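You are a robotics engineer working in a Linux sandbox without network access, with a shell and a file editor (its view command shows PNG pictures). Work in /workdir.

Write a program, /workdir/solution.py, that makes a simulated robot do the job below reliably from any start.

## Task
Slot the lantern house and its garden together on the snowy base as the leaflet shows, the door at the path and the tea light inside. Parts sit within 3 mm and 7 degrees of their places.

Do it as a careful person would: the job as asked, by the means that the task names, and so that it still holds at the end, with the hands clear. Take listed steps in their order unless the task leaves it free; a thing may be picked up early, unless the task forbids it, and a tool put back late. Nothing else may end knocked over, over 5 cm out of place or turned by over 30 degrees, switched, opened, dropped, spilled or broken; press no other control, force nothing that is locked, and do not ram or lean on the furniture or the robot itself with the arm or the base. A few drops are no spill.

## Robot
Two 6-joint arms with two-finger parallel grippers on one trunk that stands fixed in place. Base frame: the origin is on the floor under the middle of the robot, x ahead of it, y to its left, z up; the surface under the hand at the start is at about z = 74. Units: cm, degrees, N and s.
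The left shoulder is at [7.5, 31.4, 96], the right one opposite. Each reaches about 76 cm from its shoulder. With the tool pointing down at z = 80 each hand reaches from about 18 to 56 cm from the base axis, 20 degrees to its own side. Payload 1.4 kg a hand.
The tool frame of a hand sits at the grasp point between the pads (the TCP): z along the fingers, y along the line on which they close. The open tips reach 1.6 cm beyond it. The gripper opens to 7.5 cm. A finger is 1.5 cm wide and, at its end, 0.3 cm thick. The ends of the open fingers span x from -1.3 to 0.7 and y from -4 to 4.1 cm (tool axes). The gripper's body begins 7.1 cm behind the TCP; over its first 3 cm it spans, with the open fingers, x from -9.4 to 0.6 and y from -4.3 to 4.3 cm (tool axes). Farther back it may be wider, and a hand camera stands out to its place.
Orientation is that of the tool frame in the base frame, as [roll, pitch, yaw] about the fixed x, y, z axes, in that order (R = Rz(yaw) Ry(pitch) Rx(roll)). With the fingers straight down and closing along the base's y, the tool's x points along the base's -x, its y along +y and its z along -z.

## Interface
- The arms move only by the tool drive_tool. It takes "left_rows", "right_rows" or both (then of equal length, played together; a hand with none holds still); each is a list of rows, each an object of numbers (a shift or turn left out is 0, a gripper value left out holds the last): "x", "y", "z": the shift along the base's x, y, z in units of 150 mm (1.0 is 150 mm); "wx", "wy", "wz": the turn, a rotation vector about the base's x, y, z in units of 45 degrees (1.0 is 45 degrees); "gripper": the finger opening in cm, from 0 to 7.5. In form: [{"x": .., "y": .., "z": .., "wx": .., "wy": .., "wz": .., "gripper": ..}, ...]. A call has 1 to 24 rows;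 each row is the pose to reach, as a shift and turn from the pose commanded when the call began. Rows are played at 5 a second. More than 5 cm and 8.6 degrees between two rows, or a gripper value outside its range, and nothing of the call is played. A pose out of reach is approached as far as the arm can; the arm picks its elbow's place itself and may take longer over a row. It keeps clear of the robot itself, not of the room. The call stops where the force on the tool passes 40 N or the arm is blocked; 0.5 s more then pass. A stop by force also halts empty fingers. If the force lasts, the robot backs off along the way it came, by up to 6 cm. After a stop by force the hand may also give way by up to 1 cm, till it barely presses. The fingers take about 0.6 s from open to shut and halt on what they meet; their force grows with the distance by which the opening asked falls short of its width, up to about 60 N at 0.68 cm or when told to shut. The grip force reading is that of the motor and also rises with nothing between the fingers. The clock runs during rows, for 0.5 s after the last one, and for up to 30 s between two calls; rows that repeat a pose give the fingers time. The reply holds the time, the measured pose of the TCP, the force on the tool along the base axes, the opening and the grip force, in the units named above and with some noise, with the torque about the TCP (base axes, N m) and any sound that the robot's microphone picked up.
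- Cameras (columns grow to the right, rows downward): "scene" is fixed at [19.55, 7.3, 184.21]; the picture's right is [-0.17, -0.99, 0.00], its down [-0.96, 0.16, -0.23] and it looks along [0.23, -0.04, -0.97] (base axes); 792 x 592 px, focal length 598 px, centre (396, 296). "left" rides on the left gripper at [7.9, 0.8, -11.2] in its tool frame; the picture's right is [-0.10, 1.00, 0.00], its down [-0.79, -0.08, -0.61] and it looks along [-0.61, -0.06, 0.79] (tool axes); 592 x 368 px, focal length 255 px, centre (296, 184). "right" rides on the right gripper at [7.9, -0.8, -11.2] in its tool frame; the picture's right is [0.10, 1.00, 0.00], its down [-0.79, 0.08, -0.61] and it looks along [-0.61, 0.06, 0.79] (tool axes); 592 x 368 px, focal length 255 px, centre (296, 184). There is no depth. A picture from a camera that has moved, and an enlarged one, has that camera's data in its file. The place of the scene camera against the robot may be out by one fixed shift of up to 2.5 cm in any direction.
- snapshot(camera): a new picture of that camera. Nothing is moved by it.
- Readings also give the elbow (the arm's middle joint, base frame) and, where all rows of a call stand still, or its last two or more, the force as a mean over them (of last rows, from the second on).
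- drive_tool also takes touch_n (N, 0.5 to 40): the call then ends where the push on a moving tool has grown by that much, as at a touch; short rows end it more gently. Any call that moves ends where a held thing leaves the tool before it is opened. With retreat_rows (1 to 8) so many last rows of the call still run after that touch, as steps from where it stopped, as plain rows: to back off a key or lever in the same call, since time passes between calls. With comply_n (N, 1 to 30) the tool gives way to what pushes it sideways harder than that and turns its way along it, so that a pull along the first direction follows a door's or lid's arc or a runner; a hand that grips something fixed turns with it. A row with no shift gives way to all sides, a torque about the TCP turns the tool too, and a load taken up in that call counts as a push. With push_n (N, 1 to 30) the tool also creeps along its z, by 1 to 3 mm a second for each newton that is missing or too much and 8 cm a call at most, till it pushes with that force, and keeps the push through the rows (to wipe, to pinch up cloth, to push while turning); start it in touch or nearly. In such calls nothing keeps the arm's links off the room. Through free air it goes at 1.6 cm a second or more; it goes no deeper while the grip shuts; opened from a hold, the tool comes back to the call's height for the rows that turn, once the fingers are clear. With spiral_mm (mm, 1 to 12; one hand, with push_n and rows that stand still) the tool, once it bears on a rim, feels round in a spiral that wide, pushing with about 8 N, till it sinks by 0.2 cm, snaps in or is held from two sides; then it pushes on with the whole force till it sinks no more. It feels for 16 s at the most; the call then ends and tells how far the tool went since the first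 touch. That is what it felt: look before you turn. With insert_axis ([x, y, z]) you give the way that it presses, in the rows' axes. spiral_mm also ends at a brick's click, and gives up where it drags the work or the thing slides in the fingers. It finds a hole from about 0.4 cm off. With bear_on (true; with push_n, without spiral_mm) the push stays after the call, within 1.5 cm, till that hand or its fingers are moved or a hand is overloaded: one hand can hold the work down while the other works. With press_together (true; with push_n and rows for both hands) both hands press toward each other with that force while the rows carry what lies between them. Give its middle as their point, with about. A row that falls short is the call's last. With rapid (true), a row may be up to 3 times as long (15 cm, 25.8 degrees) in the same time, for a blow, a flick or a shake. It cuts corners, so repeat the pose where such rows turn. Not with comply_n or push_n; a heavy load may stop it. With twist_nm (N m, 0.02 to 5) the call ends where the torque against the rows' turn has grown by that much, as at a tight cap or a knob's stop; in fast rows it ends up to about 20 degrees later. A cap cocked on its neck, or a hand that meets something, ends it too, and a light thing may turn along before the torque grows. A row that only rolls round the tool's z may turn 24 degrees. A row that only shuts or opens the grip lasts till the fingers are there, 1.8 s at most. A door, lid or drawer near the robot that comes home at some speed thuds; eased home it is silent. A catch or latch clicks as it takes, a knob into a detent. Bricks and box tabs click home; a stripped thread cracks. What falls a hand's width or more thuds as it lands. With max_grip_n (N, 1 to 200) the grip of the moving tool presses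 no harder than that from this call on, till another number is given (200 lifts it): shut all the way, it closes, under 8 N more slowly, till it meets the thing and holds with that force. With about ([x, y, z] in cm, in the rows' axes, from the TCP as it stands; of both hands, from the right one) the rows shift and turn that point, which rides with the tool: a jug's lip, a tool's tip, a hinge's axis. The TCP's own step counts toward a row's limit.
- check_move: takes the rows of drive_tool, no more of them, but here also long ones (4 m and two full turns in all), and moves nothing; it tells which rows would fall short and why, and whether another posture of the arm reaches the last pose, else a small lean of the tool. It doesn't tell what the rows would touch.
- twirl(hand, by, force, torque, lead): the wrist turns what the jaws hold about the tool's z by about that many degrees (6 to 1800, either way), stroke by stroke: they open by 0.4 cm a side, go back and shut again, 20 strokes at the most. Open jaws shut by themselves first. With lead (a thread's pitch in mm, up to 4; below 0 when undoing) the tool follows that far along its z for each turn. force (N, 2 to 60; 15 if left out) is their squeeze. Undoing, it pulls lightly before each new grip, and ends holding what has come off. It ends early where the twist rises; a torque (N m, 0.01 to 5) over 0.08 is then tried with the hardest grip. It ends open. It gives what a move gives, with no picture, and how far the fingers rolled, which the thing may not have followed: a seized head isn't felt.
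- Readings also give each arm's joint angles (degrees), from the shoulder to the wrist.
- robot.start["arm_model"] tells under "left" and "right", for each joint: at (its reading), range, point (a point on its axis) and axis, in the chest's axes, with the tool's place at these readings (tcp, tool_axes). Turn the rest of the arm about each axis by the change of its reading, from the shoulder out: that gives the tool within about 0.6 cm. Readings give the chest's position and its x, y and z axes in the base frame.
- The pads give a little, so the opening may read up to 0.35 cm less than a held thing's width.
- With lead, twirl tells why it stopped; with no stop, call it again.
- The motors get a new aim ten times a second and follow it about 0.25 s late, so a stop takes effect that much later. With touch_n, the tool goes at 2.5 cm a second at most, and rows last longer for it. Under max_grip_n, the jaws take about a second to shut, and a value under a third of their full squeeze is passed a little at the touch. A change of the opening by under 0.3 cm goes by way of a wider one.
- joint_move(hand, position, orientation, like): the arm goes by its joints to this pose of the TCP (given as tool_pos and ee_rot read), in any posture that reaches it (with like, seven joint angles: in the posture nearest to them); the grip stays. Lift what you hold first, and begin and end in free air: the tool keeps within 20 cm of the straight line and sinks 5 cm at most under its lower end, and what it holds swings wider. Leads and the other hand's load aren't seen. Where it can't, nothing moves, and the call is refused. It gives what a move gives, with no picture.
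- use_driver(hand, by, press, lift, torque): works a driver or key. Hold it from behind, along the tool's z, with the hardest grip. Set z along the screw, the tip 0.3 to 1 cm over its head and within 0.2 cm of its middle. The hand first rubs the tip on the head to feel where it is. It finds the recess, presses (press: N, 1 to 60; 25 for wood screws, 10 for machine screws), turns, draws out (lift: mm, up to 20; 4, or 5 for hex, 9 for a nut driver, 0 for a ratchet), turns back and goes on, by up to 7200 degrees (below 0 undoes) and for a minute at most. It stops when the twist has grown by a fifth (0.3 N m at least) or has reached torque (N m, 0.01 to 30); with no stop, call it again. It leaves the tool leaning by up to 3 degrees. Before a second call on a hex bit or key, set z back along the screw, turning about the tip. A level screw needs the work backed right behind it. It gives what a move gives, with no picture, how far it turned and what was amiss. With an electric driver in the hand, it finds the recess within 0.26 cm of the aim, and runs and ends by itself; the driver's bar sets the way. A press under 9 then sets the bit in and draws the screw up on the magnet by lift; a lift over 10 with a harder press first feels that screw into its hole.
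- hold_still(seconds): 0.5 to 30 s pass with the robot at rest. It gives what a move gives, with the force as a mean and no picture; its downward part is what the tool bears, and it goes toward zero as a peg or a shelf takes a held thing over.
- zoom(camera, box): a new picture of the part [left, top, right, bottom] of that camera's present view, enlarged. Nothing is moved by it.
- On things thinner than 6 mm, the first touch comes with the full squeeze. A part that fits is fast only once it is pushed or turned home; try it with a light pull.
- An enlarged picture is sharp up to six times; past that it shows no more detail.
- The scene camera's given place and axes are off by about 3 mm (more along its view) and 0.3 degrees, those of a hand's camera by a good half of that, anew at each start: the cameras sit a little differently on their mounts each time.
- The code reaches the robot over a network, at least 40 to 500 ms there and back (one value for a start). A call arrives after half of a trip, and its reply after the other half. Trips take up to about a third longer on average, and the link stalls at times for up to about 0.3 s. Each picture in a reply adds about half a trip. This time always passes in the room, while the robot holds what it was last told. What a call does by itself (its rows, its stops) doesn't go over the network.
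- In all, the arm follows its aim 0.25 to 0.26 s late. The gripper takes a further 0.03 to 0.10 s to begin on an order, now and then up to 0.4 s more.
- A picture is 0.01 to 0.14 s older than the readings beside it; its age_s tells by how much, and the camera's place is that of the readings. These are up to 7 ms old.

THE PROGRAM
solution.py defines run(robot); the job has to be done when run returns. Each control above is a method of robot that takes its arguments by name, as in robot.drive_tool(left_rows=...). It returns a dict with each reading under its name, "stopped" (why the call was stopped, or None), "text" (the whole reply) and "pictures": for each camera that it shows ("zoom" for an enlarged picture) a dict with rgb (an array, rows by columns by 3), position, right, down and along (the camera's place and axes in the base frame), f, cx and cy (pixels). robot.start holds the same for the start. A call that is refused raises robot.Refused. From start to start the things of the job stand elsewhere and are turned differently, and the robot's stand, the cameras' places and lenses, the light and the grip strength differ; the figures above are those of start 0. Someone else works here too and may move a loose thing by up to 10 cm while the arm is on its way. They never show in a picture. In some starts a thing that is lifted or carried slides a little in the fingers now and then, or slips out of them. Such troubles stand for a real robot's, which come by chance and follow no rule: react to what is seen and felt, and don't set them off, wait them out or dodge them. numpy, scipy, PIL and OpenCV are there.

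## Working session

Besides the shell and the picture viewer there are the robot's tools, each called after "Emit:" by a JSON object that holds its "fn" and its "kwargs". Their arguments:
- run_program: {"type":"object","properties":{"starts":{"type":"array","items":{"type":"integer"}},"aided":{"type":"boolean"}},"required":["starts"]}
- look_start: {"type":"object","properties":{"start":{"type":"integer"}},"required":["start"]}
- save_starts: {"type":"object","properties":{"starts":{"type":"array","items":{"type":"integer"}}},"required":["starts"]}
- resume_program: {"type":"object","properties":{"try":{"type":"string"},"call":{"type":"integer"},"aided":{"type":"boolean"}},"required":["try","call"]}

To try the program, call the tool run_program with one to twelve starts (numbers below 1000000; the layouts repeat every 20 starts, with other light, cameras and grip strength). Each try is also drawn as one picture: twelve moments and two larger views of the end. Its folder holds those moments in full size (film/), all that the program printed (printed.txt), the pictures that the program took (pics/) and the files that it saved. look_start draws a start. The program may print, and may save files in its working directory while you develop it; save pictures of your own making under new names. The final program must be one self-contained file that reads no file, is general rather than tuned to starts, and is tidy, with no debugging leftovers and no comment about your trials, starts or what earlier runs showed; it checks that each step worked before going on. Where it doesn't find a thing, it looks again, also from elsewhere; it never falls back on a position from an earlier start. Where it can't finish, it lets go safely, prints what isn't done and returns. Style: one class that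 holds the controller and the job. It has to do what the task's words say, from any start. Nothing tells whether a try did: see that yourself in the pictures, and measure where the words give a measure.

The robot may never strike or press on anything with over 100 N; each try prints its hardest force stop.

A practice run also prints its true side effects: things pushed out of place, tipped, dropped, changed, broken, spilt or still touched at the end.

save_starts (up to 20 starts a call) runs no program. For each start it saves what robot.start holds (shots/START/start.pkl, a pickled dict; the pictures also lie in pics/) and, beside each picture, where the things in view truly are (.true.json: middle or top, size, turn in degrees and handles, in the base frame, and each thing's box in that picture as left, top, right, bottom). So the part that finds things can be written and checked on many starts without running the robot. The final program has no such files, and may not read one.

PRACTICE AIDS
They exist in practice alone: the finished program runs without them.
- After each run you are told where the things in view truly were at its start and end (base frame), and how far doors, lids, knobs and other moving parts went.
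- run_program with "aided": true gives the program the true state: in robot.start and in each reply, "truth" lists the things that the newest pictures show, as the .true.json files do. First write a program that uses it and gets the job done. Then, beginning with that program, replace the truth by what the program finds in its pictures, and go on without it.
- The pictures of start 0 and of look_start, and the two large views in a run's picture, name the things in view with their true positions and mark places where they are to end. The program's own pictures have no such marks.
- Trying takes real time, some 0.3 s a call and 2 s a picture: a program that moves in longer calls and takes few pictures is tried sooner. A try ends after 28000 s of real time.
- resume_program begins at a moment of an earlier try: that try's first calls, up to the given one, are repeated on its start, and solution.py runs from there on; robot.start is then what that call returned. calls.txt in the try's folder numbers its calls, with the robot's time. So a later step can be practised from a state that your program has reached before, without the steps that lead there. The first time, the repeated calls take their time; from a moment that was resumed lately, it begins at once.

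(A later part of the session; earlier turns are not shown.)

```bash
cd /workdir; cat src/f_handling.py src/g_run.py
```

```text
    # ---- planning

    def reach_cost(self, arm, poses, rise):
        """What it costs to reach these poses and to rise from them, by the joints' limits and the hand's tilt."""
        joints = self.joints_for(arm, np.stack([poses, raised(poses, rise)]))
        margin = joint_margin(joints).min(0)
        tilt = ((180 - tilt_of(poses)) / 42) ** 2 * np.where(poses[..., 2, 0] > 0, 2, 1)
        return np.where(margin > 3, 10 / np.maximum(margin, 3) + tilt, NO_WAY)

    def reach_costs(self, poses, rise):
        return np.array([self.reach_cost(arm, poses, rise) for arm in self.arms])

    def surroundings(self, item):
        return [other for other in self.landmarks() + [self.leaflet, self.trunk] if other is not item]

    def room_cost(self, poses, opening, others):
        """What it costs to have an open hand at these poses, by how near it comes to the others."""
        gap = self.room(self.hand_bodies(self.arms[0], poses, opening), others)
        return np.where(gap > 0.1, 2 * np.maximum(1 - gap, 0) ** 2, NO_WAY)

    def with_room(self, item, costs, poses, openings, enough=40):
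        """Adds the cost of the room to each arm's costs, from the cheapest on till enough are possible."""
        least, room = costs.min(0).ravel(), np.full(costs[0].size, NO_WAY)
        poses, openings = poses.reshape(-1, 4, 4), np.broadcast_to(openings, costs[0].shape).ravel()
        rank = least.reshape(-1, costs.shape[-1]).argsort(0).argsort(0).ravel()
        order = np.argsort(least + 2 * rank)[:min((least < NO_WAY).sum(), 800)]
        for first in range(0, len(order), 80):
            some = order[first:first + 80]
            room[some] = self.room_cost(poses[some], openings[some], self.surroundings(item))
            if (room < NO_WAY).sum() >= enough:
                break
        return costs + room.reshape(costs[0].shape)

    def holds_at(self, item, grasps, pose):
        """The grasps, with what each costs each arm where the item lies at this pose."""
        picks = pose @ grasps.pose
        return grasps, self.with_room(item, grasps.cost + self.reach_costs(picks, 3), picks, grasps.opening, 200)

    def holds_now(self, item, grasps):
        holder = self.holder(item)
        if holder is None:
            return self.holds_at(item, grasps, world(item))
        return (np.rec.array([(inv(item.pose), holder.width, holder.width + LET_GO, 0, False)], GRASP),
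                np.array([[0.0 if arm is holder else NO_WAY] for arm in self.arms]))

    def seat_costs(self, step, grasps, costs, enough=40):
        """The step's goals, and the cost of reaching them for each arm, goal and grasp."""
        goals = world(self.frames[step.on]) @ step.seats
        puts = goals[:, None] @ grasps.pose
        costs = costs[..., None, :] + self.reach_costs(puts, step.entry + 1.5)
        return goals, self.with_room(self.parts[step.name], costs, puts, grasps.width + LET_GO, enough)

    def onward_costs(self, step, grasps):
        """What the step costs each arm once it holds the part with each of the grasps."""
        return self.seat_costs(step, grasps, grasps.cost, 200)[1].min(1)

    def plan(self, step, holds):
        """The cheapest way to do the step with one of these holds; it costs NO_WAY or more if there is none."""
        goals, costs = self.seat_costs(step, *holds)
        hand, goal, grasp = np.unravel_index(costs.argmin(), costs.shape)
        return Record(cost=costs.min(), step=step, arm=self.arms[hand], grasp=holds[0][grasp], goal=goals[goal])

    def free_spots(self, item, keep_clear=NO_POINTS):
        """Level places on the board or the table with room round them, the handiest first."""
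        spots = np.mgrid[-27:16:3, -45:40:3, :1].reshape(3, -1).T.astype(float)
        radius = norm(np.sort(item.shape.size)[1:]) / 2
        taken = np.vstack([apply(world(other), other.shape.skin) for other in self.found() if other is not item]
                          + [RACK_POINTS, keep_clear])
        room = KDTree(taken[:, :2]).query(spots[:, :2])[0] - radius
        level = abs((abs(spots[:, :2]) - BOARD_HALF).max(1)) > radius
        ahead = apply(inv(self.trunk.pose), spots)
        good = (room > 1.5) & level & ~self.over_base(spots) & (ahead[:, 0] > 21 + radius)
        good &= inside(spots, SAFE_GROUND, radius) & self.on_table(spots)
        order = np.argsort(norm(ahead[:, :2] - (34, 0), axis=1) / 6 - np.minimum(room, 5))
        return spots[order[good[order]], :2]

    def cheapest_at(self, poses, grasps, costs):
        """For each pose of an item, the least cost of reaching it with one of the grasps that the costs allow."""
        totals = [np.full(len(poses), NO_WAY)]
        for arm, own in zip(self.arms, costs):
            for grasp in cheapest(own, 60):
                hands = poses @ grasps.pose[grasp]
                sunk = lowest(self.hand_bodies(arm, hands, grasps.opening[grasp])) < ground(poses[:, :3, 3])
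                totals.append(own[grasp] + self.reach_cost(arm, hands, 3) + NO_WAY * sunk)
        return np.min(totals, 0)

    def plan_halt(self, item, holds, onward=None, keep_clear=NO_POINTS):
        """A way to set the item down in its rack or at a free spot, from which the onward step can be done."""
        if item.flat:
            return self.plan(step(item.name, item.rack, ALONG, 0.8, on='board'), holds)
        leans = not item.parent and apart(world(item), settled(item))[1] > 12
        poses = np.array([lying(item, spot, yaw, rest) for spot in self.free_spots(item, keep_clear)[:60:2]
                          for rest in item.rests + [item.pose] * int(leans) for yaw in range(0, 360, 30)]).reshape(-1, 4, 4)
        costs, best = self.cheapest_at(poses, *holds), Record(cost=NO_WAY)
        if onward:
            costs += self.cheapest_at(poses, item.grasps, self.onward_costs(onward, item.grasps))
        for count, index in enumerate(cheapest(costs, 300)):
            if costs[index] + count / 20 >= best.cost:
                break
            way = self.plan(step(item.name, poses[index], [0], 0.2, on='board'), holds)
            if onward and way.cost < best.cost:
                way.cost += self.plan(onward, self.holds_at(item, item.grasps, way.goal)).cost
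            best = cheaper(best, way)
        return best

    def plan_halts(self, item, holds):
        """A way to stand the item upright at a free spot, or to a halt from which that can be done."""
        places = [lying(item, spot, 0, item.rests[0]) for spot in self.free_spots(item)[:40:4]]
        if not places:
            return Record(cost=NO_WAY)
        stand = step(item.name, np.array(places), ALL_ROUND[::2], 0.2, on='board')
        way = self.plan(stand, holds) if tilt_of(world(item)) > 45 else Record(cost=NO_WAY)
        return way if way.cost < NO_WAY else self.plan_halt(item, holds, stand)

    def meeting_cost(self, arm, poses):
        """What it costs to have the hand here and to back off; the camera should have the board in view."""
        costs = np.maximum(self.reach_cost(arm, poses, 0), self.reach_cost(arm, poses @ shift(z=-6), 0))
        return costs + 6 * np.maximum((poses @ arm.camera.pose)[..., 2, 2] + 0.7, 0)

    def plan_handover(self, item, holds, takes, onward):
        """A way to pass the item to the other hand, for which each of the takes has these onward costs."""
        places = apply(self.trunk.pose, RANDOM.uniform(*MEETING_PLACE, (2500, 3)))
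        turns = Rotation.from_quat(RANDOM.normal(size=(len(places), 4))).as_rotvec(degrees=True)
        poses, best = from_vector(np.c_[places, turns]) @ shift(*-item.shape.centre), Record(cost=NO_WAY)
        others, backs = self.surroundings(item), shift(z=np.array([0, -2.5, -6]))
        poses = poses[self.room([(item.shape, poses)], others) > 2.5]
        for giver, giving, taking in zip(self.arms, holds[1], onward[::-1]):
            some = cheapest(taking, 60)
            if not len(some) or giving.min() >= NO_WAY:
                continue
            taking, some = taking[some] + self.meeting_cost(self.other(giver), poses[:, None] @ takes.pose[some]), takes[some]
            for index in cheapest(giving, 12):
                give = holds[0][index]
                costs = taking + giving[index] + self.meeting_cost(giver, poses @ give.pose)[:, None]
                costs += self.passing_cost(give, some)
                for pose, take in zip(*np.unravel_index(cheapest(costs.ravel(), 20), costs.shape)):
                    hands = poses[pose] @ np.concatenate([give.pose @ backs, some.pose[take] @ backs])
                    if costs[pose, take] < best.cost and self.room(self.hand_bodies(giver, hands, 7.5), others).min() > 1.5:
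                        best = Record(cost=costs[pose, take], step=None, arm=giver, grasp=give, goal=poses[pose], take=some[take])
        return best

    def passing_cost(self, give, takes):
        """What it costs to bring one hand to each of the takes while the other holds on, and to take that one away."""
        aloft, arm, gaps = shift(z=100), self.arms[0], []
        for out, back in ((0, 0), (0, 2.5), (0, 6), (2.5, 0)):
            giver = [thing('hand', *body) for body in self.hand_bodies(arm, aloft @ give.pose @ shift(z=-out), give.width + 0.5)]
            gaps.append(self.room(self.hand_bodies(arm, aloft @ takes.pose @ shift(z=-back), takes.width + WIDE), giver))
        gap = np.min(gaps, 0)
        return np.where(gap > 0.3, 3 * np.maximum(1.5 - gap, 0) ** 2, NO_WAY)

    def plan_route(self, goal):
        """The way to do a step, or else the first leg of a way round, by halts or by the other hand."""
        item = self.parts[goal.name]
        for grasps in (item.grasps, item.all_grasps):
            holds = self.holds_now(item, grasps)
            way = self.plan(goal, holds)
            if not item.flat and way.cost > 8:
                way = cheaper(way, self.plan_halt(item, holds, goal))
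            if not item.flat and way.cost >= NO_WAY:
                way = self.plan_halts(item, holds)
            if way.cost < NO_WAY:
                return way
        way = self.plan_handover(item, holds, item.grasps, self.onward_costs(goal, item.grasps))
        if way.cost >= NO_WAY:
            spare = item.all_grasps[~item.all_grasps.low]
            way = self.plan_handover(item, holds, spare, spare.cost + RANDOM.uniform(0, 4, (2, len(spare))))
        return way

    def rehearse(self, pose):
        """The cost of the whole building with the base at this pose, and the things that it would shut in."""
        before, total, shut_in = [(item, item.pose, item.parent) for item in self.parts.values()], 0, []
        self.base.pose = pose
        for each in STEPS:
            item = self.parts[each.name]
            holds = self.holds_now(item, item.grasps)
            cost = self.plan(each, holds).cost
            if cost > 8 and not item.flat:
                shut_in += [item] * bool(holds[1].min() >= NO_WAY)
                cost = min(cost, self.onward_costs(each, item.grasps).min() + 4)
            total += min(cost, 30)
            item.pose, item.parent = each.seats[0], self.frames[each.on]
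        for item, pose, parent in before:
            item.pose, item.parent = pose, parent
        return total, shut_in

    def base_costs(self, poses):
        """How hard the building is to reach with the base at each of these poses."""
        total = np.zeros(len(poses))
        for each in STEPS[1:]:
            item, costs = self.parts[each.name], []
            seats = (poses if each.on == 'base' else poses @ ROOF_SEAT)[:, None] @ each.seats
            for arm in self.arms:
                picks = item.grasps.cost + (self.reach_cost(arm, item.pose @ item.grasps.pose, 3) if item.flat else 0)
                some = np.argsort(picks)[:10]
                puts = self.reach_cost(arm, seats[:, :, None] @ item.grasps.pose[some], each.entry + 1.5)
                costs.append((puts + picks[some]).min((1, 2)))
            total += np.minimum(np.min(costs, 0), 30)
        return total

    def sweeps(self, path, points):
        """Whether the base comes too near to the points along this path."""
        gaps = (abs(apply(inv(path), points)[..., :2]) - self.base.shape.high[:2]).max(2).min(1)
        return gaps.min() < min(1.0, gaps[0] - 0.05) or gaps[-1] < 1.0

    def plan_asides(self, items, path):
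        """Ways to move the items clear of the base along this path."""
        swept = np.vstack([apply(path, self.base.shape.skin * grow).reshape(-1, 3) for grow in (1, (1.25, 1.35, 1))])
        return [self.plan_halt(item, self.holds_now(item, item.all_grasps), keep_clear=swept) for item in items]

    def plan_base(self):
        """Where the base is best built on, how to carry it there, and how to move things out of the way first."""
        grid = np.mgrid[-8:5:2, -6:5:2, 0:360:15].reshape(3, -1)
        goals = planar(grid[0], grid[1], BASE_HEIGHT, grid[2])
        slots = apply(goals, [(x, y, 0) for x, y, _ in SLOTS.values()])
        ahead = apply(inv(self.trunk.pose) @ goals, self.base.shape.corners)[..., 0].min(1)
        goals = goals[(abs(slots[..., 0]).max(1) < BOARD_HALF[0] - 1) & (ahead > 22)]
        distance, angle = apart(self.base.pose, goals)
        efforts, (limit, shut_in), trials = 2 + distance / 15 + angle / 120, self.rehearse(self.base.pose), 0
        best, grasps = Record(arm=None, path=self.base.pose[None], asides=[], shut_in=shut_in), self.base.grasps
        fixed = np.vstack([RACK_POINTS] + [corners_of(item) for item in self.found() if in_rack(item)])
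        for guess, effort, goal in sorted(zip(self.base_costs(goals) + efforts, efforts, goals), key=lambda trial: trial[0]):
            if guess >= limit or trials >= (8 if limit < 40 else 20):
                break
            path = between(self.base.pose, goal, np.linspace(0, 1, 13))
            if self.sweeps(path, fixed):
                continue
            blocking = [item for item in self.loose_things() if item is not self.base and self.sweeps(path, corners_of(item))]
            reach = (grasps.cost + self.reach_costs(path[:, None] @ grasps.pose, 3).max(1)) / 2 + 3 * len(blocking) + effort
            if guess + reach.min() - effort >= limit:
                continue
            (cost, shut_in), trials = self.rehearse(goal), trials + 1
            for hand, index in zip(*np.unravel_index(cheapest(reach.ravel(), 20), reach.shape)):
                hands, others = path @ grasps.pose[index], self.surroundings(self.base)
                if cost + reach[hand, index] < limit and self.room_cost(hands, grasps.opening[index], others).max() < NO_WAY:
                    asides = self.plan_asides(blocking, path)
                    if all(aside.cost < NO_WAY for aside in asides):
                        limit = cost + reach[hand, index]
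                        best = Record(arm=self.arms[hand], grasp=grasps[index], path=path, asides=asides, shut_in=shut_in)
                    break
        best.asides += [aside for aside in self.plan_asides(best.shut_in, best.path) if aside.cost < NO_WAY]
        return best

    # ---- handling

    def settle(self, arm, goal):
        """Makes up for the hand's miss of a pose. It arrives from above, so the joints rub as in the descent to come."""
        start = self.aim(arm)
        aim = tidy(goal @ inv(arm.tool.pose) @ start)
        way = [between(start, raised(aim, 0.7), row_shares(start, raised(aim, 0.7), 1.0, 3)), raised(aim, [0.7, 0.35, 0])]
        self.play(arm, self.within_limits(arm, np.concatenate(way)))

    def feel_to(self, arm, goal, step=0.4):
        """Shifts the hand to the goal's place unless it touches something. Returns the distance left."""
        for _ in range(3):
            before = arm.tool.pose[:3, 3]
            stopped = self.move(arm, shift(*(goal[:3, 3] - before)) @ self.aim(arm), step, touch_n=TOUCH)
            left, moved = norm(arm.tool.pose[:3, 3] - [goal[:3, 3], before], axis=1)
            if left < 0.15 or stopped and moved < 0.15:
                break
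        return left

    def touch_down(self, arm, depth):
        self.move(arm, raised(self.aim(arm), -depth), 0.2, touch_n=TOUCH)

    def rise(self, arm, height):
        self.move(arm, raised(self.aim(arm), height), 0.6)

    def grip(self, arm, item, grasp):
        """Brings the open fingers round the item, which may be in the other hand, and closes them on it."""
        giver, pick = self.holder(item), world(item) @ grasp.pose
        up = np.array([0, 0, 1]) - pick[2, 1] * pick[:3, 1]
        back = -pick[:3, 2] if giver or norm(up) < 0.7 else up / norm(up)
        height = ((corners_of(item) - apply(pick, [(0, 0, FINGERTIP)])) @ back).max() + 0.8
        opening, firmness = grasp.width + WIDE if giver else grasp.opening, FULL_FORCE if item is self.base else GRIP_FORCE

        def over(distance):
            return shift(*back * distance) @ world(item) @ grasp.pose

        self.travel(arm, over(height + 5), alone=not giver)
        self.set_fingers(arm, opening)
        self.check(arm, [item], corners_of(item))
        self.travel(arm, over(height + 1), alone=not giver)
        self.move(arm, over(height))
        for _ in range(4):
            self.check(arm, [item], corners_of(item) if item is not self.base else apply(over(0), 3 * AROUND))
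            miss = to_vector(inv(over(height)) @ arm.tool.pose)
            if abs(miss[1]) < 0.07 and norm(miss[:3]) < 0.2 and norm(miss[3:]) < 1.2:
                break
            self.settle(arm, over(height))
        if self.feel_to(arm, over(0)) < 0.35:
            if grasp.low:
                self.touch_down(arm, 0.5)
            self.look(arm, [item], apply(over(0), 3 * AROUND))
            self.set_fingers(arm, 0, firmness)
            if max(grasp.width - 0.45, 0.1) < arm.gap < grasp.width + 0.2:
                pads = shift(z=1.2)
                slide = to_vector(inv(arm.tool.pose @ pads) @ over(0) @ pads) * [1, 0, 1, 0, 1, 0]
                item.pose, item.parent = tidy(pads @ from_vector(slide) @ inv(pads) @ inv(grasp.pose)), arm.tool
                arm.load, arm.width, arm.origin = item, grasp.width, arm.tool.pose
                return
            self.set_fingers(arm, opening)
        self.move(arm, over(height))
        item.lead = 0.0
        raise InterruptedError(f'the fingers missed the {item.name}')

    def take(self, arm, item, grasp):
        lift = 1.0 + (STEP_OF[item.name].entry if self.over_base(middle(item)[None])[0] else 1.0)
        self.grip(arm, item, grasp)
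        if self.feel_to(arm, raised(arm.tool.pose, lift), 0.3) > 0.6:
            self.let_go(arm, None)
            raise InterruptedError(f'the {item.name} did not come free')

    def let_go(self, arm, parent):
        item, arm.load = arm.load, None
        item.parent, item.pose = parent, tidy(inv(world(parent)) @ world(item) if parent else world(item))
        self.set_fingers(arm, arm.width + LET_GO)
        self.rise(arm, max(corners_of(item)[:, 2].max() + 1.2 - apply(arm.tool.pose, [(0, 0, FINGERTIP)])[0, 2], 1.0))

    def hand_over(self, way):
        giver, taker, item = way.arm, self.other(way.arm), way.arm.load
        self.travel(giver, way.goal @ inv(item.pose))
        self.check(giver, [item], corners_of(item))
        self.grip(taker, item, way.take)
        giver.load = None
        self.set_fingers(giver, giver.width + LET_GO)
        self.move(giver, self.aim(giver) @ shift(z=-6), 0.6)
        self.park(giver)

    def put(self, way):
        """Lines the held part up over its seat, lowers it home and lets it go."""
        arm, item, step, on = way.arm, way.arm.load, way.step, self.frames[way.step.on]
        seat, height, watcher = inv(world(on)) @ way.goal, step.entry + 0.45, self.other(arm)
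        names = () if on is self.board else dict.fromkeys(('base', step.on, *step.supports))
        involved = [self.parts[name] for name in names] + [item]

        def over(level, offset=(0, 0)):
            return raised(world(on) @ seat @ shift(*offset), level) @ inv(item.pose)

        def scene():
            return np.vstack([corners_of(item), apply(world(on) @ seat, item.shape.corners)])

        self.travel(arm, over(height + 6))
        self.check(arm, involved, scene())
        self.travel(arm, over(height + 1.5))
        self.watch(watcher, item, raised(world(on) @ seat, height / 2))
        for offset in FUMBLES:
            self.move(arm, over(height + 0.5))
            for count in range(5):
                self.check(arm, involved, scene())
                if count == 0:
                    self.look(watcher, [item], scene())
                miss = to_vector(inv(over(height, offset) @ item.pose) @ world(item))
                if norm(miss[:2]) < 0.06 and abs(miss[2]) < 0.2 and norm(miss[3:]) < 1.0:
                    break
                self.settle(arm, over(height, offset))
            if self.feel_to(arm, over(0.25, offset)) < 0.2:
                self.feel_to(arm, over(-0.3, offset), 0.12)
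            if arm.tool.pose[2, 3] - over(0)[2, 3] < 0.3:
                item.pose = inv(arm.tool.pose) @ world(on) @ seat
                self.let_go(arm, None if on is self.board else on)
                if on is self.board and not in_rack(item):
                    item.pose = settled(item)
                self.look(arm, involved, corners_of(item))
                self.look(watcher, [item], corners_of(item))
                return
            self.rise(arm, over(height)[2, 3] - arm.tool.pose[2, 3])
        raise InterruptedError(f'the {item.name} did not go in')

    def deliver(self, item, way):
        if not way.arm.load:
            self.take(way.arm, item, way.grasp)
        if way.step:
            self.put(way)
        else:
            self.hand_over(way)

    def carry_base(self, way):
        arm = way.arm
        self.grip(arm, self.base, way.grasp)
        start = world(self.base)
        self.rise(arm, 0.9)
        path = between(start, way.path[-1], row_shares(start, way.path[-1], 0.8, 3))
        self.play(arm, self.within_limits(arm, path @ inv(start) @ self.aim(arm)))
        self.touch_down(arm, 1.2)
        self.let_go(arm, None)
        self.level_base()
        self.rise(arm, 5)
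        self.check(arm, [self.base], corners_of(self.base))

    def put_back(self, arm):
        """Lowers what the hand holds where it was taken, till it rests."""
        self.travel(arm, raised(arm.origin, 3))
        self.touch_down(arm, lowest(self.moving_bodies(arm, arm.tool.pose[None]))[0] - TABLE_Z)
        self.let_go(arm, None)

    # ---- the job

    def undone(self):
        return [each for each in STEPS if self.parts[each.name].parent is not self.frames[each.on]]

    def place_base(self):
        """Moves one thing out of the base's way, or the base to where both hands can work on it, if that is needed."""
        way = self.plan_base()
        if way.asides:
            self.deliver(self.parts[way.asides[0].step.name], way.asides[0])
        elif way.arm:
            self.carry_base(way)
        else:
            self.base_placed = True

    def advance(self):
        """One leg of the work: with what a hand holds, or else with the base, or else with the next part."""
        held, undone = [STEP_OF[arm.load.name] for arm in self.arms if arm.load], self.undone()
        step, placing = (held + undone)[0], not (self.base_placed or held) and len(undone) == len(STEPS)
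        item = self.parts[step.name]
        for needed in self.parts.values() if placing else (self.base, self.frames[step.on], item):
            if not needed.known:
                raise InterruptedError(f'the {needed.name} was not found')
        if placing:
            self.place_base()
            return
        way = self.plan_route(step) if step is undone[0] else self.plan_halt(item, self.holds_now(item, item.grasps))
        if way.cost >= NO_WAY:
            raise InterruptedError(f'no hand can bring the {item.name} to its place')
        self.deliver(item, way)
        if way.step is step:
            self.review(step)

    def build(self):
        """Does the steps in their order. After any trouble, and at the end, it looks round before it goes on."""
        self.get_ready()
        tries, outlooks = Counter(), 4
        while outlooks or self.undone():
            tries[len(self.undone())] += 1
            if max(tries.values()) > PATIENCE:
                raise InterruptedError('there was no headway')
            try:
                if outlooks:
                    self.survey(outlooks)
                    outlooks = 0
                else:
                    self.advance()
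                    outlooks = 0 if self.undone() else 4
            except InterruptedError as trouble:
                print(f'{trouble}; looking round')
                outlooks = max(outlooks, 2)

    def finish(self):
        """Sets down what a hand still holds, and takes both hands clear."""
        for arm in sorted(self.arms, key=lambda each: not each.load):
            try:
                if arm.load:
                    self.put_back(arm)
                self.park(arm)
            except (InterruptedError, self.robot.Refused) as trouble:
                print(trouble)


def run(robot):
    builder = Builder(robot)
    try:
        builder.build()
    except (InterruptedError, robot.Refused) as trouble:
        print(f'Stopping: {trouble}')
    builder.finish()
    undone = [each.name for each in builder.undone()]
    print('Not in place: ' + ', '.join(undone) if undone else 'The lantern house and its garden are built.')
```

```bash
cd /workdir; cat dev/brief.sh; bash dev/brief.sh runs/023_start60 200 | head -80
```

```text
#!/bin/bash
grep -E 'STEP|!|fail|released|False|route|Error|NOTE|SURVEY' $1/log.txt | grep -v 'changed by as much' | cut -c6-${2:-150} | sed 's/  */ /g'
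c10 SURVEY 4
c14 released roof [ 38.2 -12.8 -7.12 -1.69 7.71 -160.08] 0.89/441 not seated
c22 released chimney [ 2.37 -29.17 -6.53 91.58 13.71 15.17] 0.73/118 not seated
c36 released tea light [ 1.21 25.14 -2.03 -3.24 27.14 6.41] 0.72/108 not seated
c36 STEP base left [ 6.21 0.87 2.2 0. 0. -101.58] [ -8. -2. 2.2 0. -0. 135. ]
c61 STEP tea light base left 5.7 [ 0.33 -0.09 1.09 -7.85 -59.64 -13.6 ] w 3.6
c215 NOTE the tea light did not go in; looking round
c215 SURVEY 2
c222 STEP tea light base left 4.1 [ 1.21 -0.34 0.76 -9.18 -58.66 -14.36] w 3.6
c360 NOTE the tea light did not go in; looking round
c360 SURVEY 2
c367 STEP tea light base left 3.9 [ 1.21 -0.34 0.77 -8.9 -58.62 -14.45] w 3.6
c505 NOTE the tea light did not go in; looking round
c505 SURVEY 2
c512 STEP tea light base left 3.7 [ 1.23 -0.34 0.77 -8.32 -58.43 -14.03] w 3.6
c645 NOTE the tea light did not go in; looking round
c645 SURVEY 2
c652 route tea light 1000.0 11s
c652 NOTE no hand can bring the tea light to its place; looking round
c652 SURVEY 2
c658 route tea light 1000.0 8s
c658 NOTE no hand can bring the tea light to its place; looking round
c658 SURVEY 2
c664 route tea light 1000.0 9s
c664 NOTE no hand can bring the tea light to its place; looking round
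c664 SURVEY 2
c670 route tea light 1000.0 10s
c670 NOTE no hand can bring the tea light to its place; looking round
c670 NOTE Stopping: there was no headway
c679 NOTE Not in place: tea light, door wall, window wall, first gable, second gable, roof, chimney, first tabbed half, second tabbed half, first pointed half, second pointed half, snowman, fence
```

```bash
cd /workdir; cat dev/hooks.py
```

```text
# ---- dev hooks
import time, pickle, json, os, traceback
np.set_printoptions(precision=2,suppress=True,linewidth=220)
TRUTH={}
class Tap:
    def __init__(s,r): s.r=r; s.start=r.start; s.Refused=r.Refused; s.n=0; s.pics=0; s.note(r.start)
    def note(s,rep):
        if rep.get('truth'):
            seen={}
            for t in rep['truth']: seen.setdefault(t['name'],[]).append(t)
            TRUTH.update(seen)
        if 'clock' in rep: s.clock=rep['clock']
    def __getattr__(s,k):
        f=getattr(s.r,k)
        def g(**kw):
            rep=f(**kw); s.n+=1; s.pics+=k in('snapshot','zoom'); s.note(rep)
            if k=='drive_tool':
                extra=[l for l in rep['text'].split('\n') if l.strip() and not l.startswith(('left_','right_','chest','clock')) and 'joints allow' not in l]
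                if extra: log('   !',' | '.join(extra).replace('; the commanded pose is now the measured one','')[:150])
            return rep
        return g
LOG=open('log.txt','w'); T0=time.time(); TAP=None
import builtins
def log(*a): builtins.print('%4.0f c%d'%(time.time()-T0,TAP.n if TAP else 0),*a,file=LOG,flush=True)
def overlay(view,things,wanted,k=1,spacing=5):
    s=edge_samples(view,things,wanted,spacing)
    im=cv2.resize(np.clip(view.rgb,0,255).astype(np.uint8),None,fx=k,fy=k,interpolation=cv2.INTER_CUBIC)
    if len(s.owner):
        off,mer=edge_peaks(view,s,4); good=((mer>0.25)&(abs(off)<1+np.hypot(.7,.012*view.f/s.depth)[:,None])).any(1)
        for p,g in zip(s.pixels,good): cv2.circle(im,tuple(int(v) for v in np.round((p*k-0.5)*16)),14,(0,255,0) if g else (255,0,255),-1,cv2.LINE_AA,4)
    return im
def dump(b,views,tag,extra=()):
    th=b.things()+[e for e in extra if not e.known]; want=[t for t in th if t is not b.trunk and 'hand' not in t.name]
    im=np.hstack([overlay(v,th,want,1.5) for v in views])
    cv2.imwrite('o%03d_%s.jpg'%(TAP.n,tag.replace(' ','_')),im[...,::-1],[1,88])
def state(b,views,tag):
    d={k:v for k,v in vars(b).items() if k not in('robot','reply')}; d['reply']={k:v for k,v in b.reply.items() if k not in('pictures',)}
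    vs=[Record(camera=v.camera,f=v.f,centre=v.centre,rgb=v.rgb.astype(np.uint8)) for v in views]
    import gzip; pickle.dump((d,vs,dict(TRUTH)),gzip.open('s%03d_%s.pk'%(TAP.n,tag.replace(' ','_')),'wb',1))
def pack(b):
    nm=lambda p:None if p is None else p.name
    return dict(placed=getattr(b,'base_placed',None),errors=b.errors.copy(),doubt=b.doubt.copy(),leaflet=(b.leaflet.pose,b.leaflet.share,b.leaflet.amount),
        arms=[dict(skew=a.skew,command=a.command,read=a.read,mount=a.mount,cam=a.camera.pose,load=nm(a.load),origin=getattr(a,'origin',None),width=a.width,parked=a.parked) for a in b.arms],
        parts={n:dict(pose=i.pose,parent=nm(i.parent),known=i.known,seen=getattr(i,'seen',i.known or i.flat),lead=i.lead,share=i.share,amount=i.amount) for n,i in b.parts.items()})
def unpack(st,robot,reply):
    b=Builder.__new__(Builder)
    fake=Record(start=dict(reply,pictures={h:dict(position=[0,0,0],right=[1,0,0],down=[0,1,0],along=[0,0,1]) for h in SIDE}))
    Builder.__init__(b,fake); b.robot=robot; b.errors,b.doubt=st['errors'],st['doubt']; b.leaflet.pose,b.leaflet.share,b.leaflet.amount=st['leaflet']
    frames={**b.frames,**{a.tool.name:a.tool for a in b.arms},None:None}
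    for a,d in zip(b.arms,st['arms']):
        a.command,a.read,a.mount,a.camera.pose,a.load,a.width,a.parked=d['command'],d['read'],d['mount'],d['cam'],frames[d['load']],d['width'],d['parked']
    for n,d in st['parts'].items():
        i=b.parts[n]; i.pose,i.parent,i.known,i.lead,i.share,i.amount=d['pose'],frames[d['parent']],d['known'],d['lead'],d['share'],d['amount']
        i.seen=d.get('seen',i.known or i.flat)
    b.base_placed=st['placed'] if st.get('placed') is not None else b.parts['tea light'].parent is not None
    for a,d in zip(b.arms,st['arms']): a.origin=d.get('origin'); a.skew=d.get('skew',np.eye(4))
    b.update_arms(); return b
def read_look(f):
    import gzip
    pre,reply,read,vs,tr,board=pickle.load(gzip.open(f)); d,hand,loose,points=pickle.loads(pre)
    if 'trunk' in d: d=pack(Record(**d))
    return d,hand,loose,points,reply,read,vs,tr,board
def resume(robot,f):
    global TAP,B
    d,hand,loose,points,reply,read,vs,tr,board=read_look('/workdir/runs/'+f)
    TRUTH.update(tr); BOARD.update(board); TAP=Tap(robot); TAP.n=int(f[-6:-3])-len(vs); B=unpack(d,TAP,reply)
    arm=[a for a in B.arms if a.hand==hand][0]; B.look(arm,[B.parts[n] for n in loose],points); return B,arm
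def shot(arm,tag,zoom=None):
    p=TAP.snapshot(camera=arm.hand)['pictures'][arm.hand]
    if zoom is not None: p=TAP.zoom(camera=arm.hand,box=zoom)['pictures']['zoom']
    cv2.imwrite('x%03d_%s.png'%(TAP.n,tag),np.asarray(p['rgb'])[...,::-1])
KEY={'base':'snowy base','tea light':'battery tea light','roof':'folded roof','fence':'picket fence','gable':'gable wall','tabbed half':'tabbed tree half','pointed half':'pointed tree half','leaflet':'lantern house leaflet'}
BOARD={}
def truth_frame(robot):
    tr=robot.start.get('truth')
    if not tr: return
    g=lambda n:[t for t in tr if n in t['name']]
    if g('door') and len(g('gable'))==2:
        d=np.array(g('door')[0]['centre'][:2]); m=np.mean([t['centre'][:2] for t in g('gable')],0); v=d-m; yaw=np.degrees(np.arctan2(v[1],v[0])-np.arctan2(40.6,-3))
        BOARD['pose']=planar(*(d+m)/2,74.9,yaw)@shift(10.5,-1.2); return
    if not g('board'): return
    b=g('board')[0]; yaw=b['yaw']+90
    if g('door') and len(g('gable'))==2:
        v=np.array(g('door')[0]['centre'][:2])-np.mean([t['centre'][:2] for t in g('gable')],0); yaw=np.degrees(np.arctan2(v[1],v[0])-np.arctan2(40.6,-3))
    BOARD['pose']=planar(*b['centre'][:2],74.9,yaw)
def versus(item):
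    if not BOARD: return ''
    n=item.name.replace('first ','').replace('second ',''); L=TRUTH.get(KEY.get(n,n),[])
    if not L: return 'no truth'
    c=middle(item); P=apply(inv(BOARD['pose']),[t['centre'] for t in L]); i=norm(P-c,axis=1).argmin(); t=L[i]
    return 'err %s yaw %.1f/%.1f tilt %.1f/%s'%(c-P[i],yaw_of(world(item)),wrap(t['yaw']-yaw_of(BOARD['pose'])),tilt_of(world(item)),t['tilt'])
def patch(name,after):
    f=getattr(Builder,name)
    def g(self,*a,**k):
        t=time.time(); r=f(self,*a,**k); after(self,r,time.time()-t,*a,**k); return r
    setattr(Builder,name,g)
_look=Builder.look; VIEWS=[]
patch('picture',lambda s,r,t,*a:VIEWS.__setitem__(slice(None),[r])); patch('close_up',lambda s,r,t,*a:VIEWS.append(r))
def look(self,arm,loose,points=None):
    t=time.time(); p=arm.tool.pose.copy(); before=[world(i) for i in loose]
    if SAVE: pre=pickle.dumps((pack(self),arm.hand,[i.name for i in loose],points))
    r=_look(self,arm,loose,points)
    log('  look',arm.hand,r is not None,to_vector(inv(p)@arm.tool.pose),'board %.2f/%d'%(self.board.share,self.board.amount))
    for i,w in zip(loose,before):
        if i.amount>5: log('      ',i.name,'%.2f/%d'%(i.share,i.amount),to_vector(inv(w)@world(i)),versus(i))
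    if SAVE:
        import gzip; pickle.dump((pre,{k:v for k,v in self.reply.items() if k!='pictures'},arm.read,[dict(f=v.f,cx=v.centre[0],cy=v.centre[1],rgb=cv2.imencode('.png',v.rgb.astype(np.uint8),[16,1])[1]) for v in VIEWS],dict(TRUTH),BOARD),gzip.open('l%03d.pk'%TAP.n,'wb',1))
    return r
Builder.look=look
_rec=recognise
def recognise(views,things,item,poses,rise,rock):
    t=time.time()
    _rec(views,things,item,poses,rise,rock); log('  recognise',item.name,len(poses),middle(item),'%.2f/%d'%(item.share,item.amount),versus(item),'%.1fs'%(time.time()-t))
_tw=compare_twin
def compare_twin(view,things,item):
    _tw(view,things,item); log('  twin',item.name,'lead %.0f %.2f/%d'%(item.lead,item.share,item.amount),versus(item))
patch('fit_camera',lambda s,r,t,arm:log('camera',arm.hand,to_vector(arm.camera.pose@inv(arm.mount)),np.array([f.share for f in arm.fingers])))
SAVE=True
import builtins
def print(*a,**k):
    builtins.print(*a,**k)
    if LOG is not sys.stdout: log('NOTE',*a)
import sys
def before(name,first):
    f=getattr(Builder,name)
    def g(self,*a,**k): first(self,*a,**k); return f(self,*a,**k)
    setattr(Builder,name,g)
gv=lambda g:to_vector(g.pose@shift(z=FINGERTIP)@FINGERS_DOWN)
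before('deliver',lambda s,item,w:log('STEP',item.name,w.step.on if w.step else 'HANDOVER',w.arm.hand,'%.1f'%w.cost,gv(w.grasp),'w %.1f'%w.grasp.width,*(() if w.step and w.step.on!='board' else (to_vector(w.goal),)),*(() if w.step else (gv(w.take),))))
before('carry_base',lambda s,w:log('STEP base',w.arm.hand,to_vector(w.path[0]),to_vector(w.path[-1])))
before('settle',lambda s,arm,goal:log('  hover',to_vector(inv(goal)@arm.tool.pose)))
before('survey',lambda s,*a:log('SURVEY',*a))
patch('feel_to',lambda s,r,t,arm,goal,*a:log('  feel left %.2f'%r,'F',s.reply[arm.hand+'_force']))
patch('set_fingers',lambda s,r,t,arm,o,*a:o==0 and log('  closed gap %.2f'%arm.gap))
patch('plan_route',lambda s,r,t,st:(t>5 or r.cost>=NO_WAY) and log('  route',st.name,'%.1f'%r.cost,'%.0fs'%t))
def _rv(s,r,t,st):
    it=s.parts[st.name]; d=to_vector(inv(world(s.frames[st.on])@st.seats)@world(it))
    log('  released',st.name,d[norm(d,axis=1).argmin()],'%.2f/%d'%(it.share,it.amount),'SITS' if it.parent else 'not seated')
patch('review',_rv)
def _init(s,r,t,robot):
    global B; B=s
patch('__init__',_init)
_run=run
def run(robot):
    global TAP
    truth_frame(robot); TAP=Tap(robot)
    try: _run(TAP)
    except Exception: log(traceback.format_exc()); print('EXC')
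    final(B)
def go_on(b,outlooks=0):
    b.get_ready=lambda:None
    if not outlooks:
        sv=b.survey
        def once(*a): b.survey=sv
        b.survey=once
    try: b.build()
    except InterruptedError as e: print('Stopping',e)
    b.finish(); print('undone',[e.name for e in b.undone()]); final(b)
def final(b):
    B0=TRUTH.get('snowy base')
    if not B0: return
    P=planar(*B0[0]['centre'][:2],B0[0]['centre'][2]+0.9,B0[0]['yaw'])
    for st in STEPS:
        it=b.parts[st.name]; n=st.name.replace('first ','').replace('second ',''); L=TRUTH.get(KEY.get(n,n),[])
        seat=(ROOF_SEAT if st.on=='roof' else np.eye(4))@st.seats[0]; c=apply(seat,[(it.shape.low+it.shape.high)/2])[0]
        if not L: continue
        Q=apply(inv(P),[t['centre'] for t in L])-c; i=norm(Q,axis=1).argmin()
        log('FINAL',st.name,Q[i],'yaw %.0f tilt %s'%(wrap(L[i]['yaw']-B0[0]['yaw']-yaw_of(seat)),L[i]['tilt']))
```

```bash
cd /workdir; sed -n 1,130p runs/023_start60/log.txt | cut -c6-170 | sed 's/  */ /g' | grep -v 'changed by as much' | head -130
```

```text
c6 camera left [ 0.54 -0.13 -0.7 0.05 -0.16 -0.01] [0.89 0.88]
c10 camera right [ 0.09 -0.09 -0.06 0.11 -0.01 0.06] [0.81 0.8 ]
c10 SURVEY 4
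c13 look left True [ -1.28 -12.95 -0.02 -1.36 -0.88 -1.81] board 0.81/445
c13 recognise base 12 [6.35 0.89 1.28] 0.96/91 err [ 0.05 -0.11 -0.02] yaw -101.7/-102.0 tilt 0.0/0 8.9s
c14 recognise roof 12 [-11.81 -34.48 3.05] 0.89/441 err [-0.01 0.22 0.05] yaw 98.1/98.0 tilt 5.6/6 16.0s
c14 released roof [ 38.2 -12.8 -7.12 -1.69 7.71 -160.08] 0.89/441 not seated
c15 twin roof lead 53 0.90/409 err [-0.02 0.26 0.07] yaw 98.1/98.0 tilt 5.6/6
c16 recognise tea light 1 [14.53 25.12 1.55] 0.33/94 err [-1.47 -0.18 0.15] yaw 4.0/-38.0 tilt 1.7/29 1.6s
c17 recognise tea light 1 [43.13 27.8 0.8 ] 0.13/75 err [27.13 2.5 -0.6 ] yaw -20.1/-38.0 tilt 14.7/29 1.2s
c18 recognise tea light 1 [6.72 1.19 4.49] 0.33/97 err [ -9.28 -24.11 3.09] yaw -13.4/-38.0 tilt 9.6/29 1.5s
c21 look right True [ 0.78 0.69 0.42 -0.6 -0.98 1.18] board 0.81/212
c21 base 0.90/32 [-0.01 0.02 0. 0. 0. 0.19] err [ 0.07 -0.11 0.05] yaw -101.5/-102.0 tilt 0.0/0
c21 roof 0.95/65 [-0.24 0.07 -0.05 -0.1 -0.25 -0.08] err [-0.06 0. 0.01] yaw 98.0/98.0 tilt 5.7/6
c22 recognise chimney 36 [ 18.66 -25.31 -0.03] 0.73/118 err [ 0.56 0.19 -0.43] yaw 116.3/-64.0 tilt 86.7/88 11.4s
c22 released chimney [ 2.37 -29.17 -6.53 91.58 13.71 15.17] 0.73/118 not seated
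c23 twin chimney lead 53 0.72/102 err [ 0.59 0.19 -0.46] yaw 116.4/-64.0 tilt 86.7/88
c24 recognise tea light 1 [14.74 49.49 0.98] 0.09/66 err [-1.26 24.19 -0.42] yaw -7.4/-38.0 tilt 15.5/29 1.0s
c25 recognise tea light 1 [ 21.35 -26.75 0.86] 0.33/46 err [ 5.35 -52.05 -0.54] yaw -4.2/-38.0 tilt 17.5/29 1.4s
c26 recognise tea light 1 [ 6.89 -1.39 4.18] 0.38/65 err [ -9.11 -26.69 2.78] yaw 7.5/-38.0 tilt 4.6/29 1.8s
c29 look left True [ 0.05 -0.24 0.04 0.21 0.13 0.01] board 0.92/648
c29 base 0.95/164 [-0.06 -0.09 0. 0. -0. -0.11] err [-0.01 -0.03 0.05] yaw -101.6/-102.0 tilt 0.0/0
c29 roof 0.86/5 [ 0. -0.09 -0.01 -0.24 0.01 -0. ] err [0.02 0.01 0.02] yaw 98.0/98.0 tilt 5.9/6
c29 chimney 0.80/17 [-0.28 0.06 -0.42 0.06 0.37 -0. ] err [ 0.33 -0.23 -0.42] yaw 116.8/-64.0 tilt 86.7/88
c30 recognise tea light 1 [14.55 24.82 1.89] 0.30/121 err [-1.45 -0.48 0.49] yaw -2.1/-38.0 tilt 2.1/29 2.1s
c31 recognise tea light 1 [ 22.13 -27.92 0.81] 0.13/77 err [ 6.13 -53.22 -0.59] yaw -8.4/-38.0 tilt 10.1/29 1.6s
c32 recognise tea light 1 [7.36 0.97 3.87] 0.46/125 err [ -8.64 -24.33 2.47] yaw -5.9/-38.0 tilt 5.7/29 2.2s
c35 look right True [-0.06 0.09 -0.22 0.07 0.55 -0.04] board 0.87/574
c35 base 0.97/131 [ 0.11 -0.07 0. 0. 0. 0.05] err [-0.09 -0.13 0.05] yaw -101.6/-102.0 tilt 0.0/0
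c35 roof 0.97/30 [ 0.03 0.01 -0. 0.82 0.23 -0.1 ] err [0.04 0.06 0.01] yaw 97.9/98.0 tilt 5.1/6
c35 chimney 0.87/17 [ 0.33 -0.01 0.01 0.1 -0.5 -0.21] err [ 0.2 0.05 -0.44] yaw 116.3/-64.0 tilt 86.8/88
c36 recognise tea light 1 [15.68 24.73 1.71] 0.72/108 err [-0.32 -0.57 0.31] yaw -5.5/-38.0 tilt 27.3/29 2.3s
c36 released tea light [ 1.21 25.14 -2.03 -3.24 27.14 6.41] 0.72/108 not seated
c36 STEP base left [ 6.21 0.87 2.2 0. 0. -101.58] [ -8. -2. 2.2 0. -0. 135. ]
c43 look left True [ 0.2 -0.11 0.08 0.32 0.03 0.34] board 0.95/262
c43 base 0.92/377 [-0.14 0.04 -0. 0. 0. -0.01] err [-0.02 -0.01 0.05] yaw -101.6/-102.0 tilt 0.0/0
c47 look left True [-0.04 -0.09 -0.02 0.01 0.21 -0.03] board 0.93/170
c47 base 0.84/716 [-0.01 0.02 -0. 0. -0. 0.01] err [-0. -0. 0.05] yaw -101.6/-102.0 tilt 0.0/0
c48 feel left 0.03 F [2.6, -1.0, -0.3]
c51 look left True [0.01 0.02 0.04 0.02 0.15 0.14] board 0.94/157
c51 base 0.80/727 [-0.02 -0. 0. 0. 0. 0.02] err [-0. 0.02 0.05] yaw -101.6/-102.0 tilt 0.0/0
c52 closed gap 4.24
c61 look left True [ 0.08 -0.18 0.01 0.14 0.38 0.14] board 0.98/431
c61 base 0.89/357 [ 0.3 -0.07 0. 0. 0. 0.38] err [ 0.05 -0.01 0.05] yaw 136.0/136.0 tilt 0.0/0
c61 STEP tea light base left 5.7 [ 0.33 -0.09 1.09 -7.85 -59.64 -13.6 ] w 3.6
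c67 look left True [ 0.14 -0.17 0.08 -0.08 0.4 -0.31] board 0.97/327
c67 tea light 0.62/209 [ 0.57 0.5 -0.11 -1.18 -0.56 3. ] err [ 0.16 -0.08 -0.06] yaw -2.1/-38.0 tilt 26.8/28
c71 look left True [ 0.13 0.07 0.13 0.2 -0.26 -0.21] board 0.98/442
c71 tea light 0.56/234 [ 0.01 -0.04 0.05 -0.37 -0.73 -0.02] err [ 0.18 -0.11 -0.02] yaw -2.1/-38.0 tilt 26.1/28
c71 hover [ 0.67 0.45 -0.24 1.38 1.39 -1.04]
c74 look left True [ 0.01 -0.02 -0.02 0.13 -0.13 0.02] board 0.99/383
c74 tea light 0.57/231 [ 0. 0.01 -0. -0.01 -0.05 -0.25] err [ 0.18 -0.1 -0.02] yaw -2.4/-38.0 tilt 26.1/28
c74 hover [-0.17 -0. -0.18 -0.17 -0.35 -0.15]
c77 look left True [ 0.06 0.04 0.05 0.01 0.07 -0.11] board 0.99/410
c77 tea light 0.52/232 [ 0. -0. 0. 0. -0.04 -0.11] err [ 0.18 -0.1 -0.02] yaw -2.5/-38.0 tilt 26.0/28
c77 hover [ 0.19 -0.05 0.13 -0.33 0.2 -0.28]
c80 look left True [-0.01 -0.08 0.04 0.03 -0.08 0.09] board 0.98/407
c80 tea light 0.56/229 [ 0.02 -0.01 -0.01 -0.09 0.01 -0.22] err [ 0.2 -0.11 -0.04] yaw -2.7/-38.0 tilt 26.0/28
c80 hover [ 0.02 -0.12 -0.1 -0.3 0.41 0.02]
c82 feel left 0.12 F [0.7, 0.3, 0.5]
c84 look left True [ 0.02 0.07 0.09 -0.02 0.39 -0.45] board 0.94/450
c84 tea light 0.23/146 [-0.04 0.02 0.01 -0.66 1.25 -0.41] err [ 0.2 -0.06 -0.03] yaw -3.3/-38.0 tilt 27.3/28
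c85 closed gap 3.44
c86 feel left 0.12 F [2.0, -0.2, -1.0]
c92 look left True [-0.26 -0.06 -0.17 0.09 -0.07 0.17] board 0.84/475
c92 base 0.97/423 [ 0.02 0.1 0. -0. 0. 0.23] err [-0.04 -0.07 0.05] yaw 136.2/136.0 tilt 0.0/0
c92 tea light 0.69/66 [-0.47 0.1 0.45 1.34 -1.87 0.19] err [-0.25 -0.04 -0.02] yaw 15.6/-18.0 tilt 0.5/0
c97 look left True [-0.11 -0.02 -0.02 0.27 0.1 0.15] board 0.65/212
c97 base 0.84/582 [ 0.03 -0.01 -0. -0. -0. -0.16] err [-0.05 -0.04 0.05] yaw 136.1/136.0 tilt 0.0/0
c97 tea light 0.44/140 [-0.2 0.04 0.09 0.02 0.51 -0.32] err [-0.51 0.03 0.01] yaw 15.4/-18.0 tilt 1.8/2
c99 look right True [-0. -0.02 -0.06 0.31 0.38 -0.02] board 0.85/387
c99 tea light 0.82/62 [ 0.45 -0.14 0.04 -0.73 -0.14 -0.15] err [-0.05 0.04 0.04] yaw 15.2/-18.0 tilt 2.2/2
c99 hover [-0.41 0.48 -0.66 1.67 0.99 -1.3 ]
c102 look left True [-0.05 0.09 0.04 -0.08 0.11 -0.03] board 0.65/181
c102 base 0.81/507 [ 0. 0. -0. -0. -0. 0.04] err [-0.05 -0.04 0.05] yaw 136.1/136.0 tilt 0.0/0
c102 tea light 0.45/158 [-0.36 0.19 -0.03 0.15 -0.2 0.09] err [-0.43 -0.01 0.07] yaw 16.3/-17.0 tilt 0.2/0
c102 hover [ 0.27 0.04 -0.25 -0.13 0.12 -0.22]
c105 look left True [-0. -0.08 -0.03 0.14 0.09 0.07] board 0.68/192
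c105 base 0.78/541 [ 0.01 0. -0. -0. -0. -0.34] err [-0.06 -0.04 0.05] yaw 135.8/136.0 tilt 0.0/0
c105 tea light 0.43/150 [-0.09 -0.06 0.02 0.1 0.08 -0.15] err [-0.51 0.03 0.04] yaw 16.1/-17.0 tilt 0.3/1
c105 hover [-0. -0.14 -0.12 -0.46 -0.06 0.07]
c108 look left True [-0.02 -0.06 0. 0.11 0.09 0.05] board 0.68/182
c108 base 0.81/515 [ 0. 0.01 -0. -0. -0. -0.09] err [-0.07 -0.04 0.05] yaw 135.7/136.0 tilt 0.0/0
c108 tea light 0.59/143 [ 0.46 -0.21 0.03 -0.17 -0.71 1.27] err [-0.1 0.04 0.06] yaw 17.1/-17.0 tilt 1.1/1
c108 hover [-0.2 -0.04 0.37 -1.18 -1.14 -0.68]
c111 look left True [-0. 0. 0.03 0.13 -0.07 0.04] board 0.65/189
c111 base 0.84/552 [-0.02 -0.03 -0. -0. -0. 0.17] err [-0.03 -0.03 0.05] yaw 135.9/136.0 tilt 0.0/0
c111 tea light 0.50/151 [-0.4 0.12 -0.02 0.19 0.64 -0.13] err [-0.52 -0.02 0.08] yaw 15.5/-19.0 tilt 1.1/1
c111 hover [ 0.3 0.1 -0.34 0.41 1.04 0.01]
c115 feel left 0.23 F [0.6, -0.9, 2.9]
c119 look left True [-0.08 -0.1 -0.01 0.16 0.07 0.12] board 0.67/193
c119 base 0.83/542 [ 0.02 0.01 -0. -0. -0. 0.12] err [-0.05 -0.03 0.05] yaw 136.0/136.0 tilt 0.0/0
c119 tea light 0.50/141 [-0.06 -0.09 0.06 0.16 0.41 -0.2 ] err [-0.48 0.07 0.01] yaw 15.4/-19.0 tilt 1.7/1
c121 look right True [ 0.01 0.02 -0.01 0.01 0.02 0.02] board 0.84/394
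c121 tea light 0.85/63 [ 0.48 -0.14 0.15 -0.58 0.02 -0.2 ] err [ 0.01 -0.02 0.06] yaw 15.2/-19.0 tilt 2.1/1
c121 hover [-0.38 0.4 -0.34 1.64 0.78 -1.36]
c124 look left True [-0.07 0.11 0.08 -0.09 0.07 -0.14] board 0.65/187
c124 base 0.84/542 [-0.02 0. -0. -0. -0. 0.07] err [-0.04 -0.04 0.05] yaw 136.0/136.0 tilt 0.0/0
c124 tea light 0.58/180 [-0.38 0.24 -0.17 0.79 1.01 -0.63] err [-0.49 -0.02 0.01] yaw 15.1/-18.0 tilt 1.8/0
c124 hover [ 0.3 0.13 -0.43 0.54 1.76 0.84]
c127 look left True [-0.04 -0.03 0.01 -0. -0.01 -0.05] board 0.62/173
c127 base 0.81/516 [ 0.06 0.1 -0. -0. -0. -0.11] err [-0.15 -0.07 0.05] yaw 135.9/136.0 tilt 0.0/0
c127 tea light 0.51/189 [ 0.01 -0.04 0.03 -0.01 -0.02 0.05] err [-0.5 -0.06 -0.05] yaw 16.0/-17.0 tilt 0.3/2
c127 hover [ 0.07 0.01 0.14 -0.04 -0.33 0. ]
c130 look left True [-0.01 0.02 0.02 -0.1 0.15 -0. ] board 0.64/177
c130 base 0.77/503 [-0.06 -0.08 -0. -0. -0. -0.23] err [-0.05 -0.06 0.05] yaw 135.7/136.0 tilt 0.0/0
c130 tea light 0.54/178 [ 0.04 0.01 -0. 0.06 0.12 0.11] err [-0.52 -0.05 -0.05] yaw 16.0/-17.0 tilt 0.2/2
c133 feel left 0.21 F [0.8, 0.0, 0.3]
c137 look left True [ 0. -0.13 0. 0.34 0.06 0.16] board 0.63/194
c137 base 0.84/556 [ 0.02 -0.03 -0. -0. -0. 0.26] err [-0.04 -0.02 0.05] yaw 136.0/136.0 tilt 0.0/0
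c137 tea light 0.51/170 [-0.03 -0.13 -0.01 -0.03 0.11 -0.36] err [-0.48 -0.01 -0.02] yaw 14.8/-19.0 tilt 1.6/2
c139 look right True [-0.01 -0.01 -0. -0.02 0.02 0.02] board 0.86/402
c139 tea light 0.85/57 [ 0.48 -0.14 0.1 -0.73 -0.83 0.19] err [-0.01 -0. 0.07] yaw 15.0/-18.0 tilt 2.0/2
c139 hover [-0.33 0.2 -0.41 1.85 -0.29 -1.19]
c142 look left True [-0.07 0.04 0.02 -0.05 0.01 -0.13] board 0.64/183
c142 base 0.80/567 [-0. 0. -0. -0. -0. 0.12] err [-0.04 -0.03 0.05] yaw 136.1/136.0 tilt 0.0/0
c142 tea light 0.47/145 [-0.32 0.14 0.01 -0.15 -0.65 0.13] err [-0.42 0.06 0.01] yaw 16.2/-17.0 tilt 0.4/1
c142 hover [ 0.12 0.07 -0.28 -0.16 -0.39 0.02]
c145 look left True [ 0.03 -0.05 0.03 0.06 -0.01 -0.01] board 0.67/185
c145 base 0.80/510 [-0.08 -0.05 0. -0. -0. 0.46] err [ 0.05 -0.04 0.05] yaw 136.6/136.0 tilt 0.0/0
c145 tea light 0.48/147 [-0.07 -0.04 -0.05 0.14 0.25 -0.03] err [-0.5 -0.06 0.03] yaw 16.2/-17.0 tilt 0.5/0
c145 hover [ 0.13 -0.01 -0.15 0.2 0.48 0.31]
c148 look left True [-0.06 0.02 -0. -0.03 0.11 0.02] board 0.66/183
c148 base 0.80/526 [ 0.08 0.09 -0. -0. -0. -0.83] err [-0.07 -0.05 0.05] yaw 135.7/136.0 tilt 0.0/0
c148 tea light 0.60/142 [ 0.48 -0.1 0.06 0.15 -0.54 -0.76] err [-0.12 0.01 0.05] yaw 15.6/-17.0 tilt 0.8/1
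c148 hover [-0.25 0.04 0.47 0.03 -0.77 0.16]
c151 look left True [-0.02 -0.01 -0.01 0.12 0.04 0.02] board 0.67/188
c151 base 0.86/559 [ 0. -0.04 -0. -0. -0. 0.39] err [-0.04 -0.02 0.05] yaw 136.1/136.0 tilt 0.0/0
```

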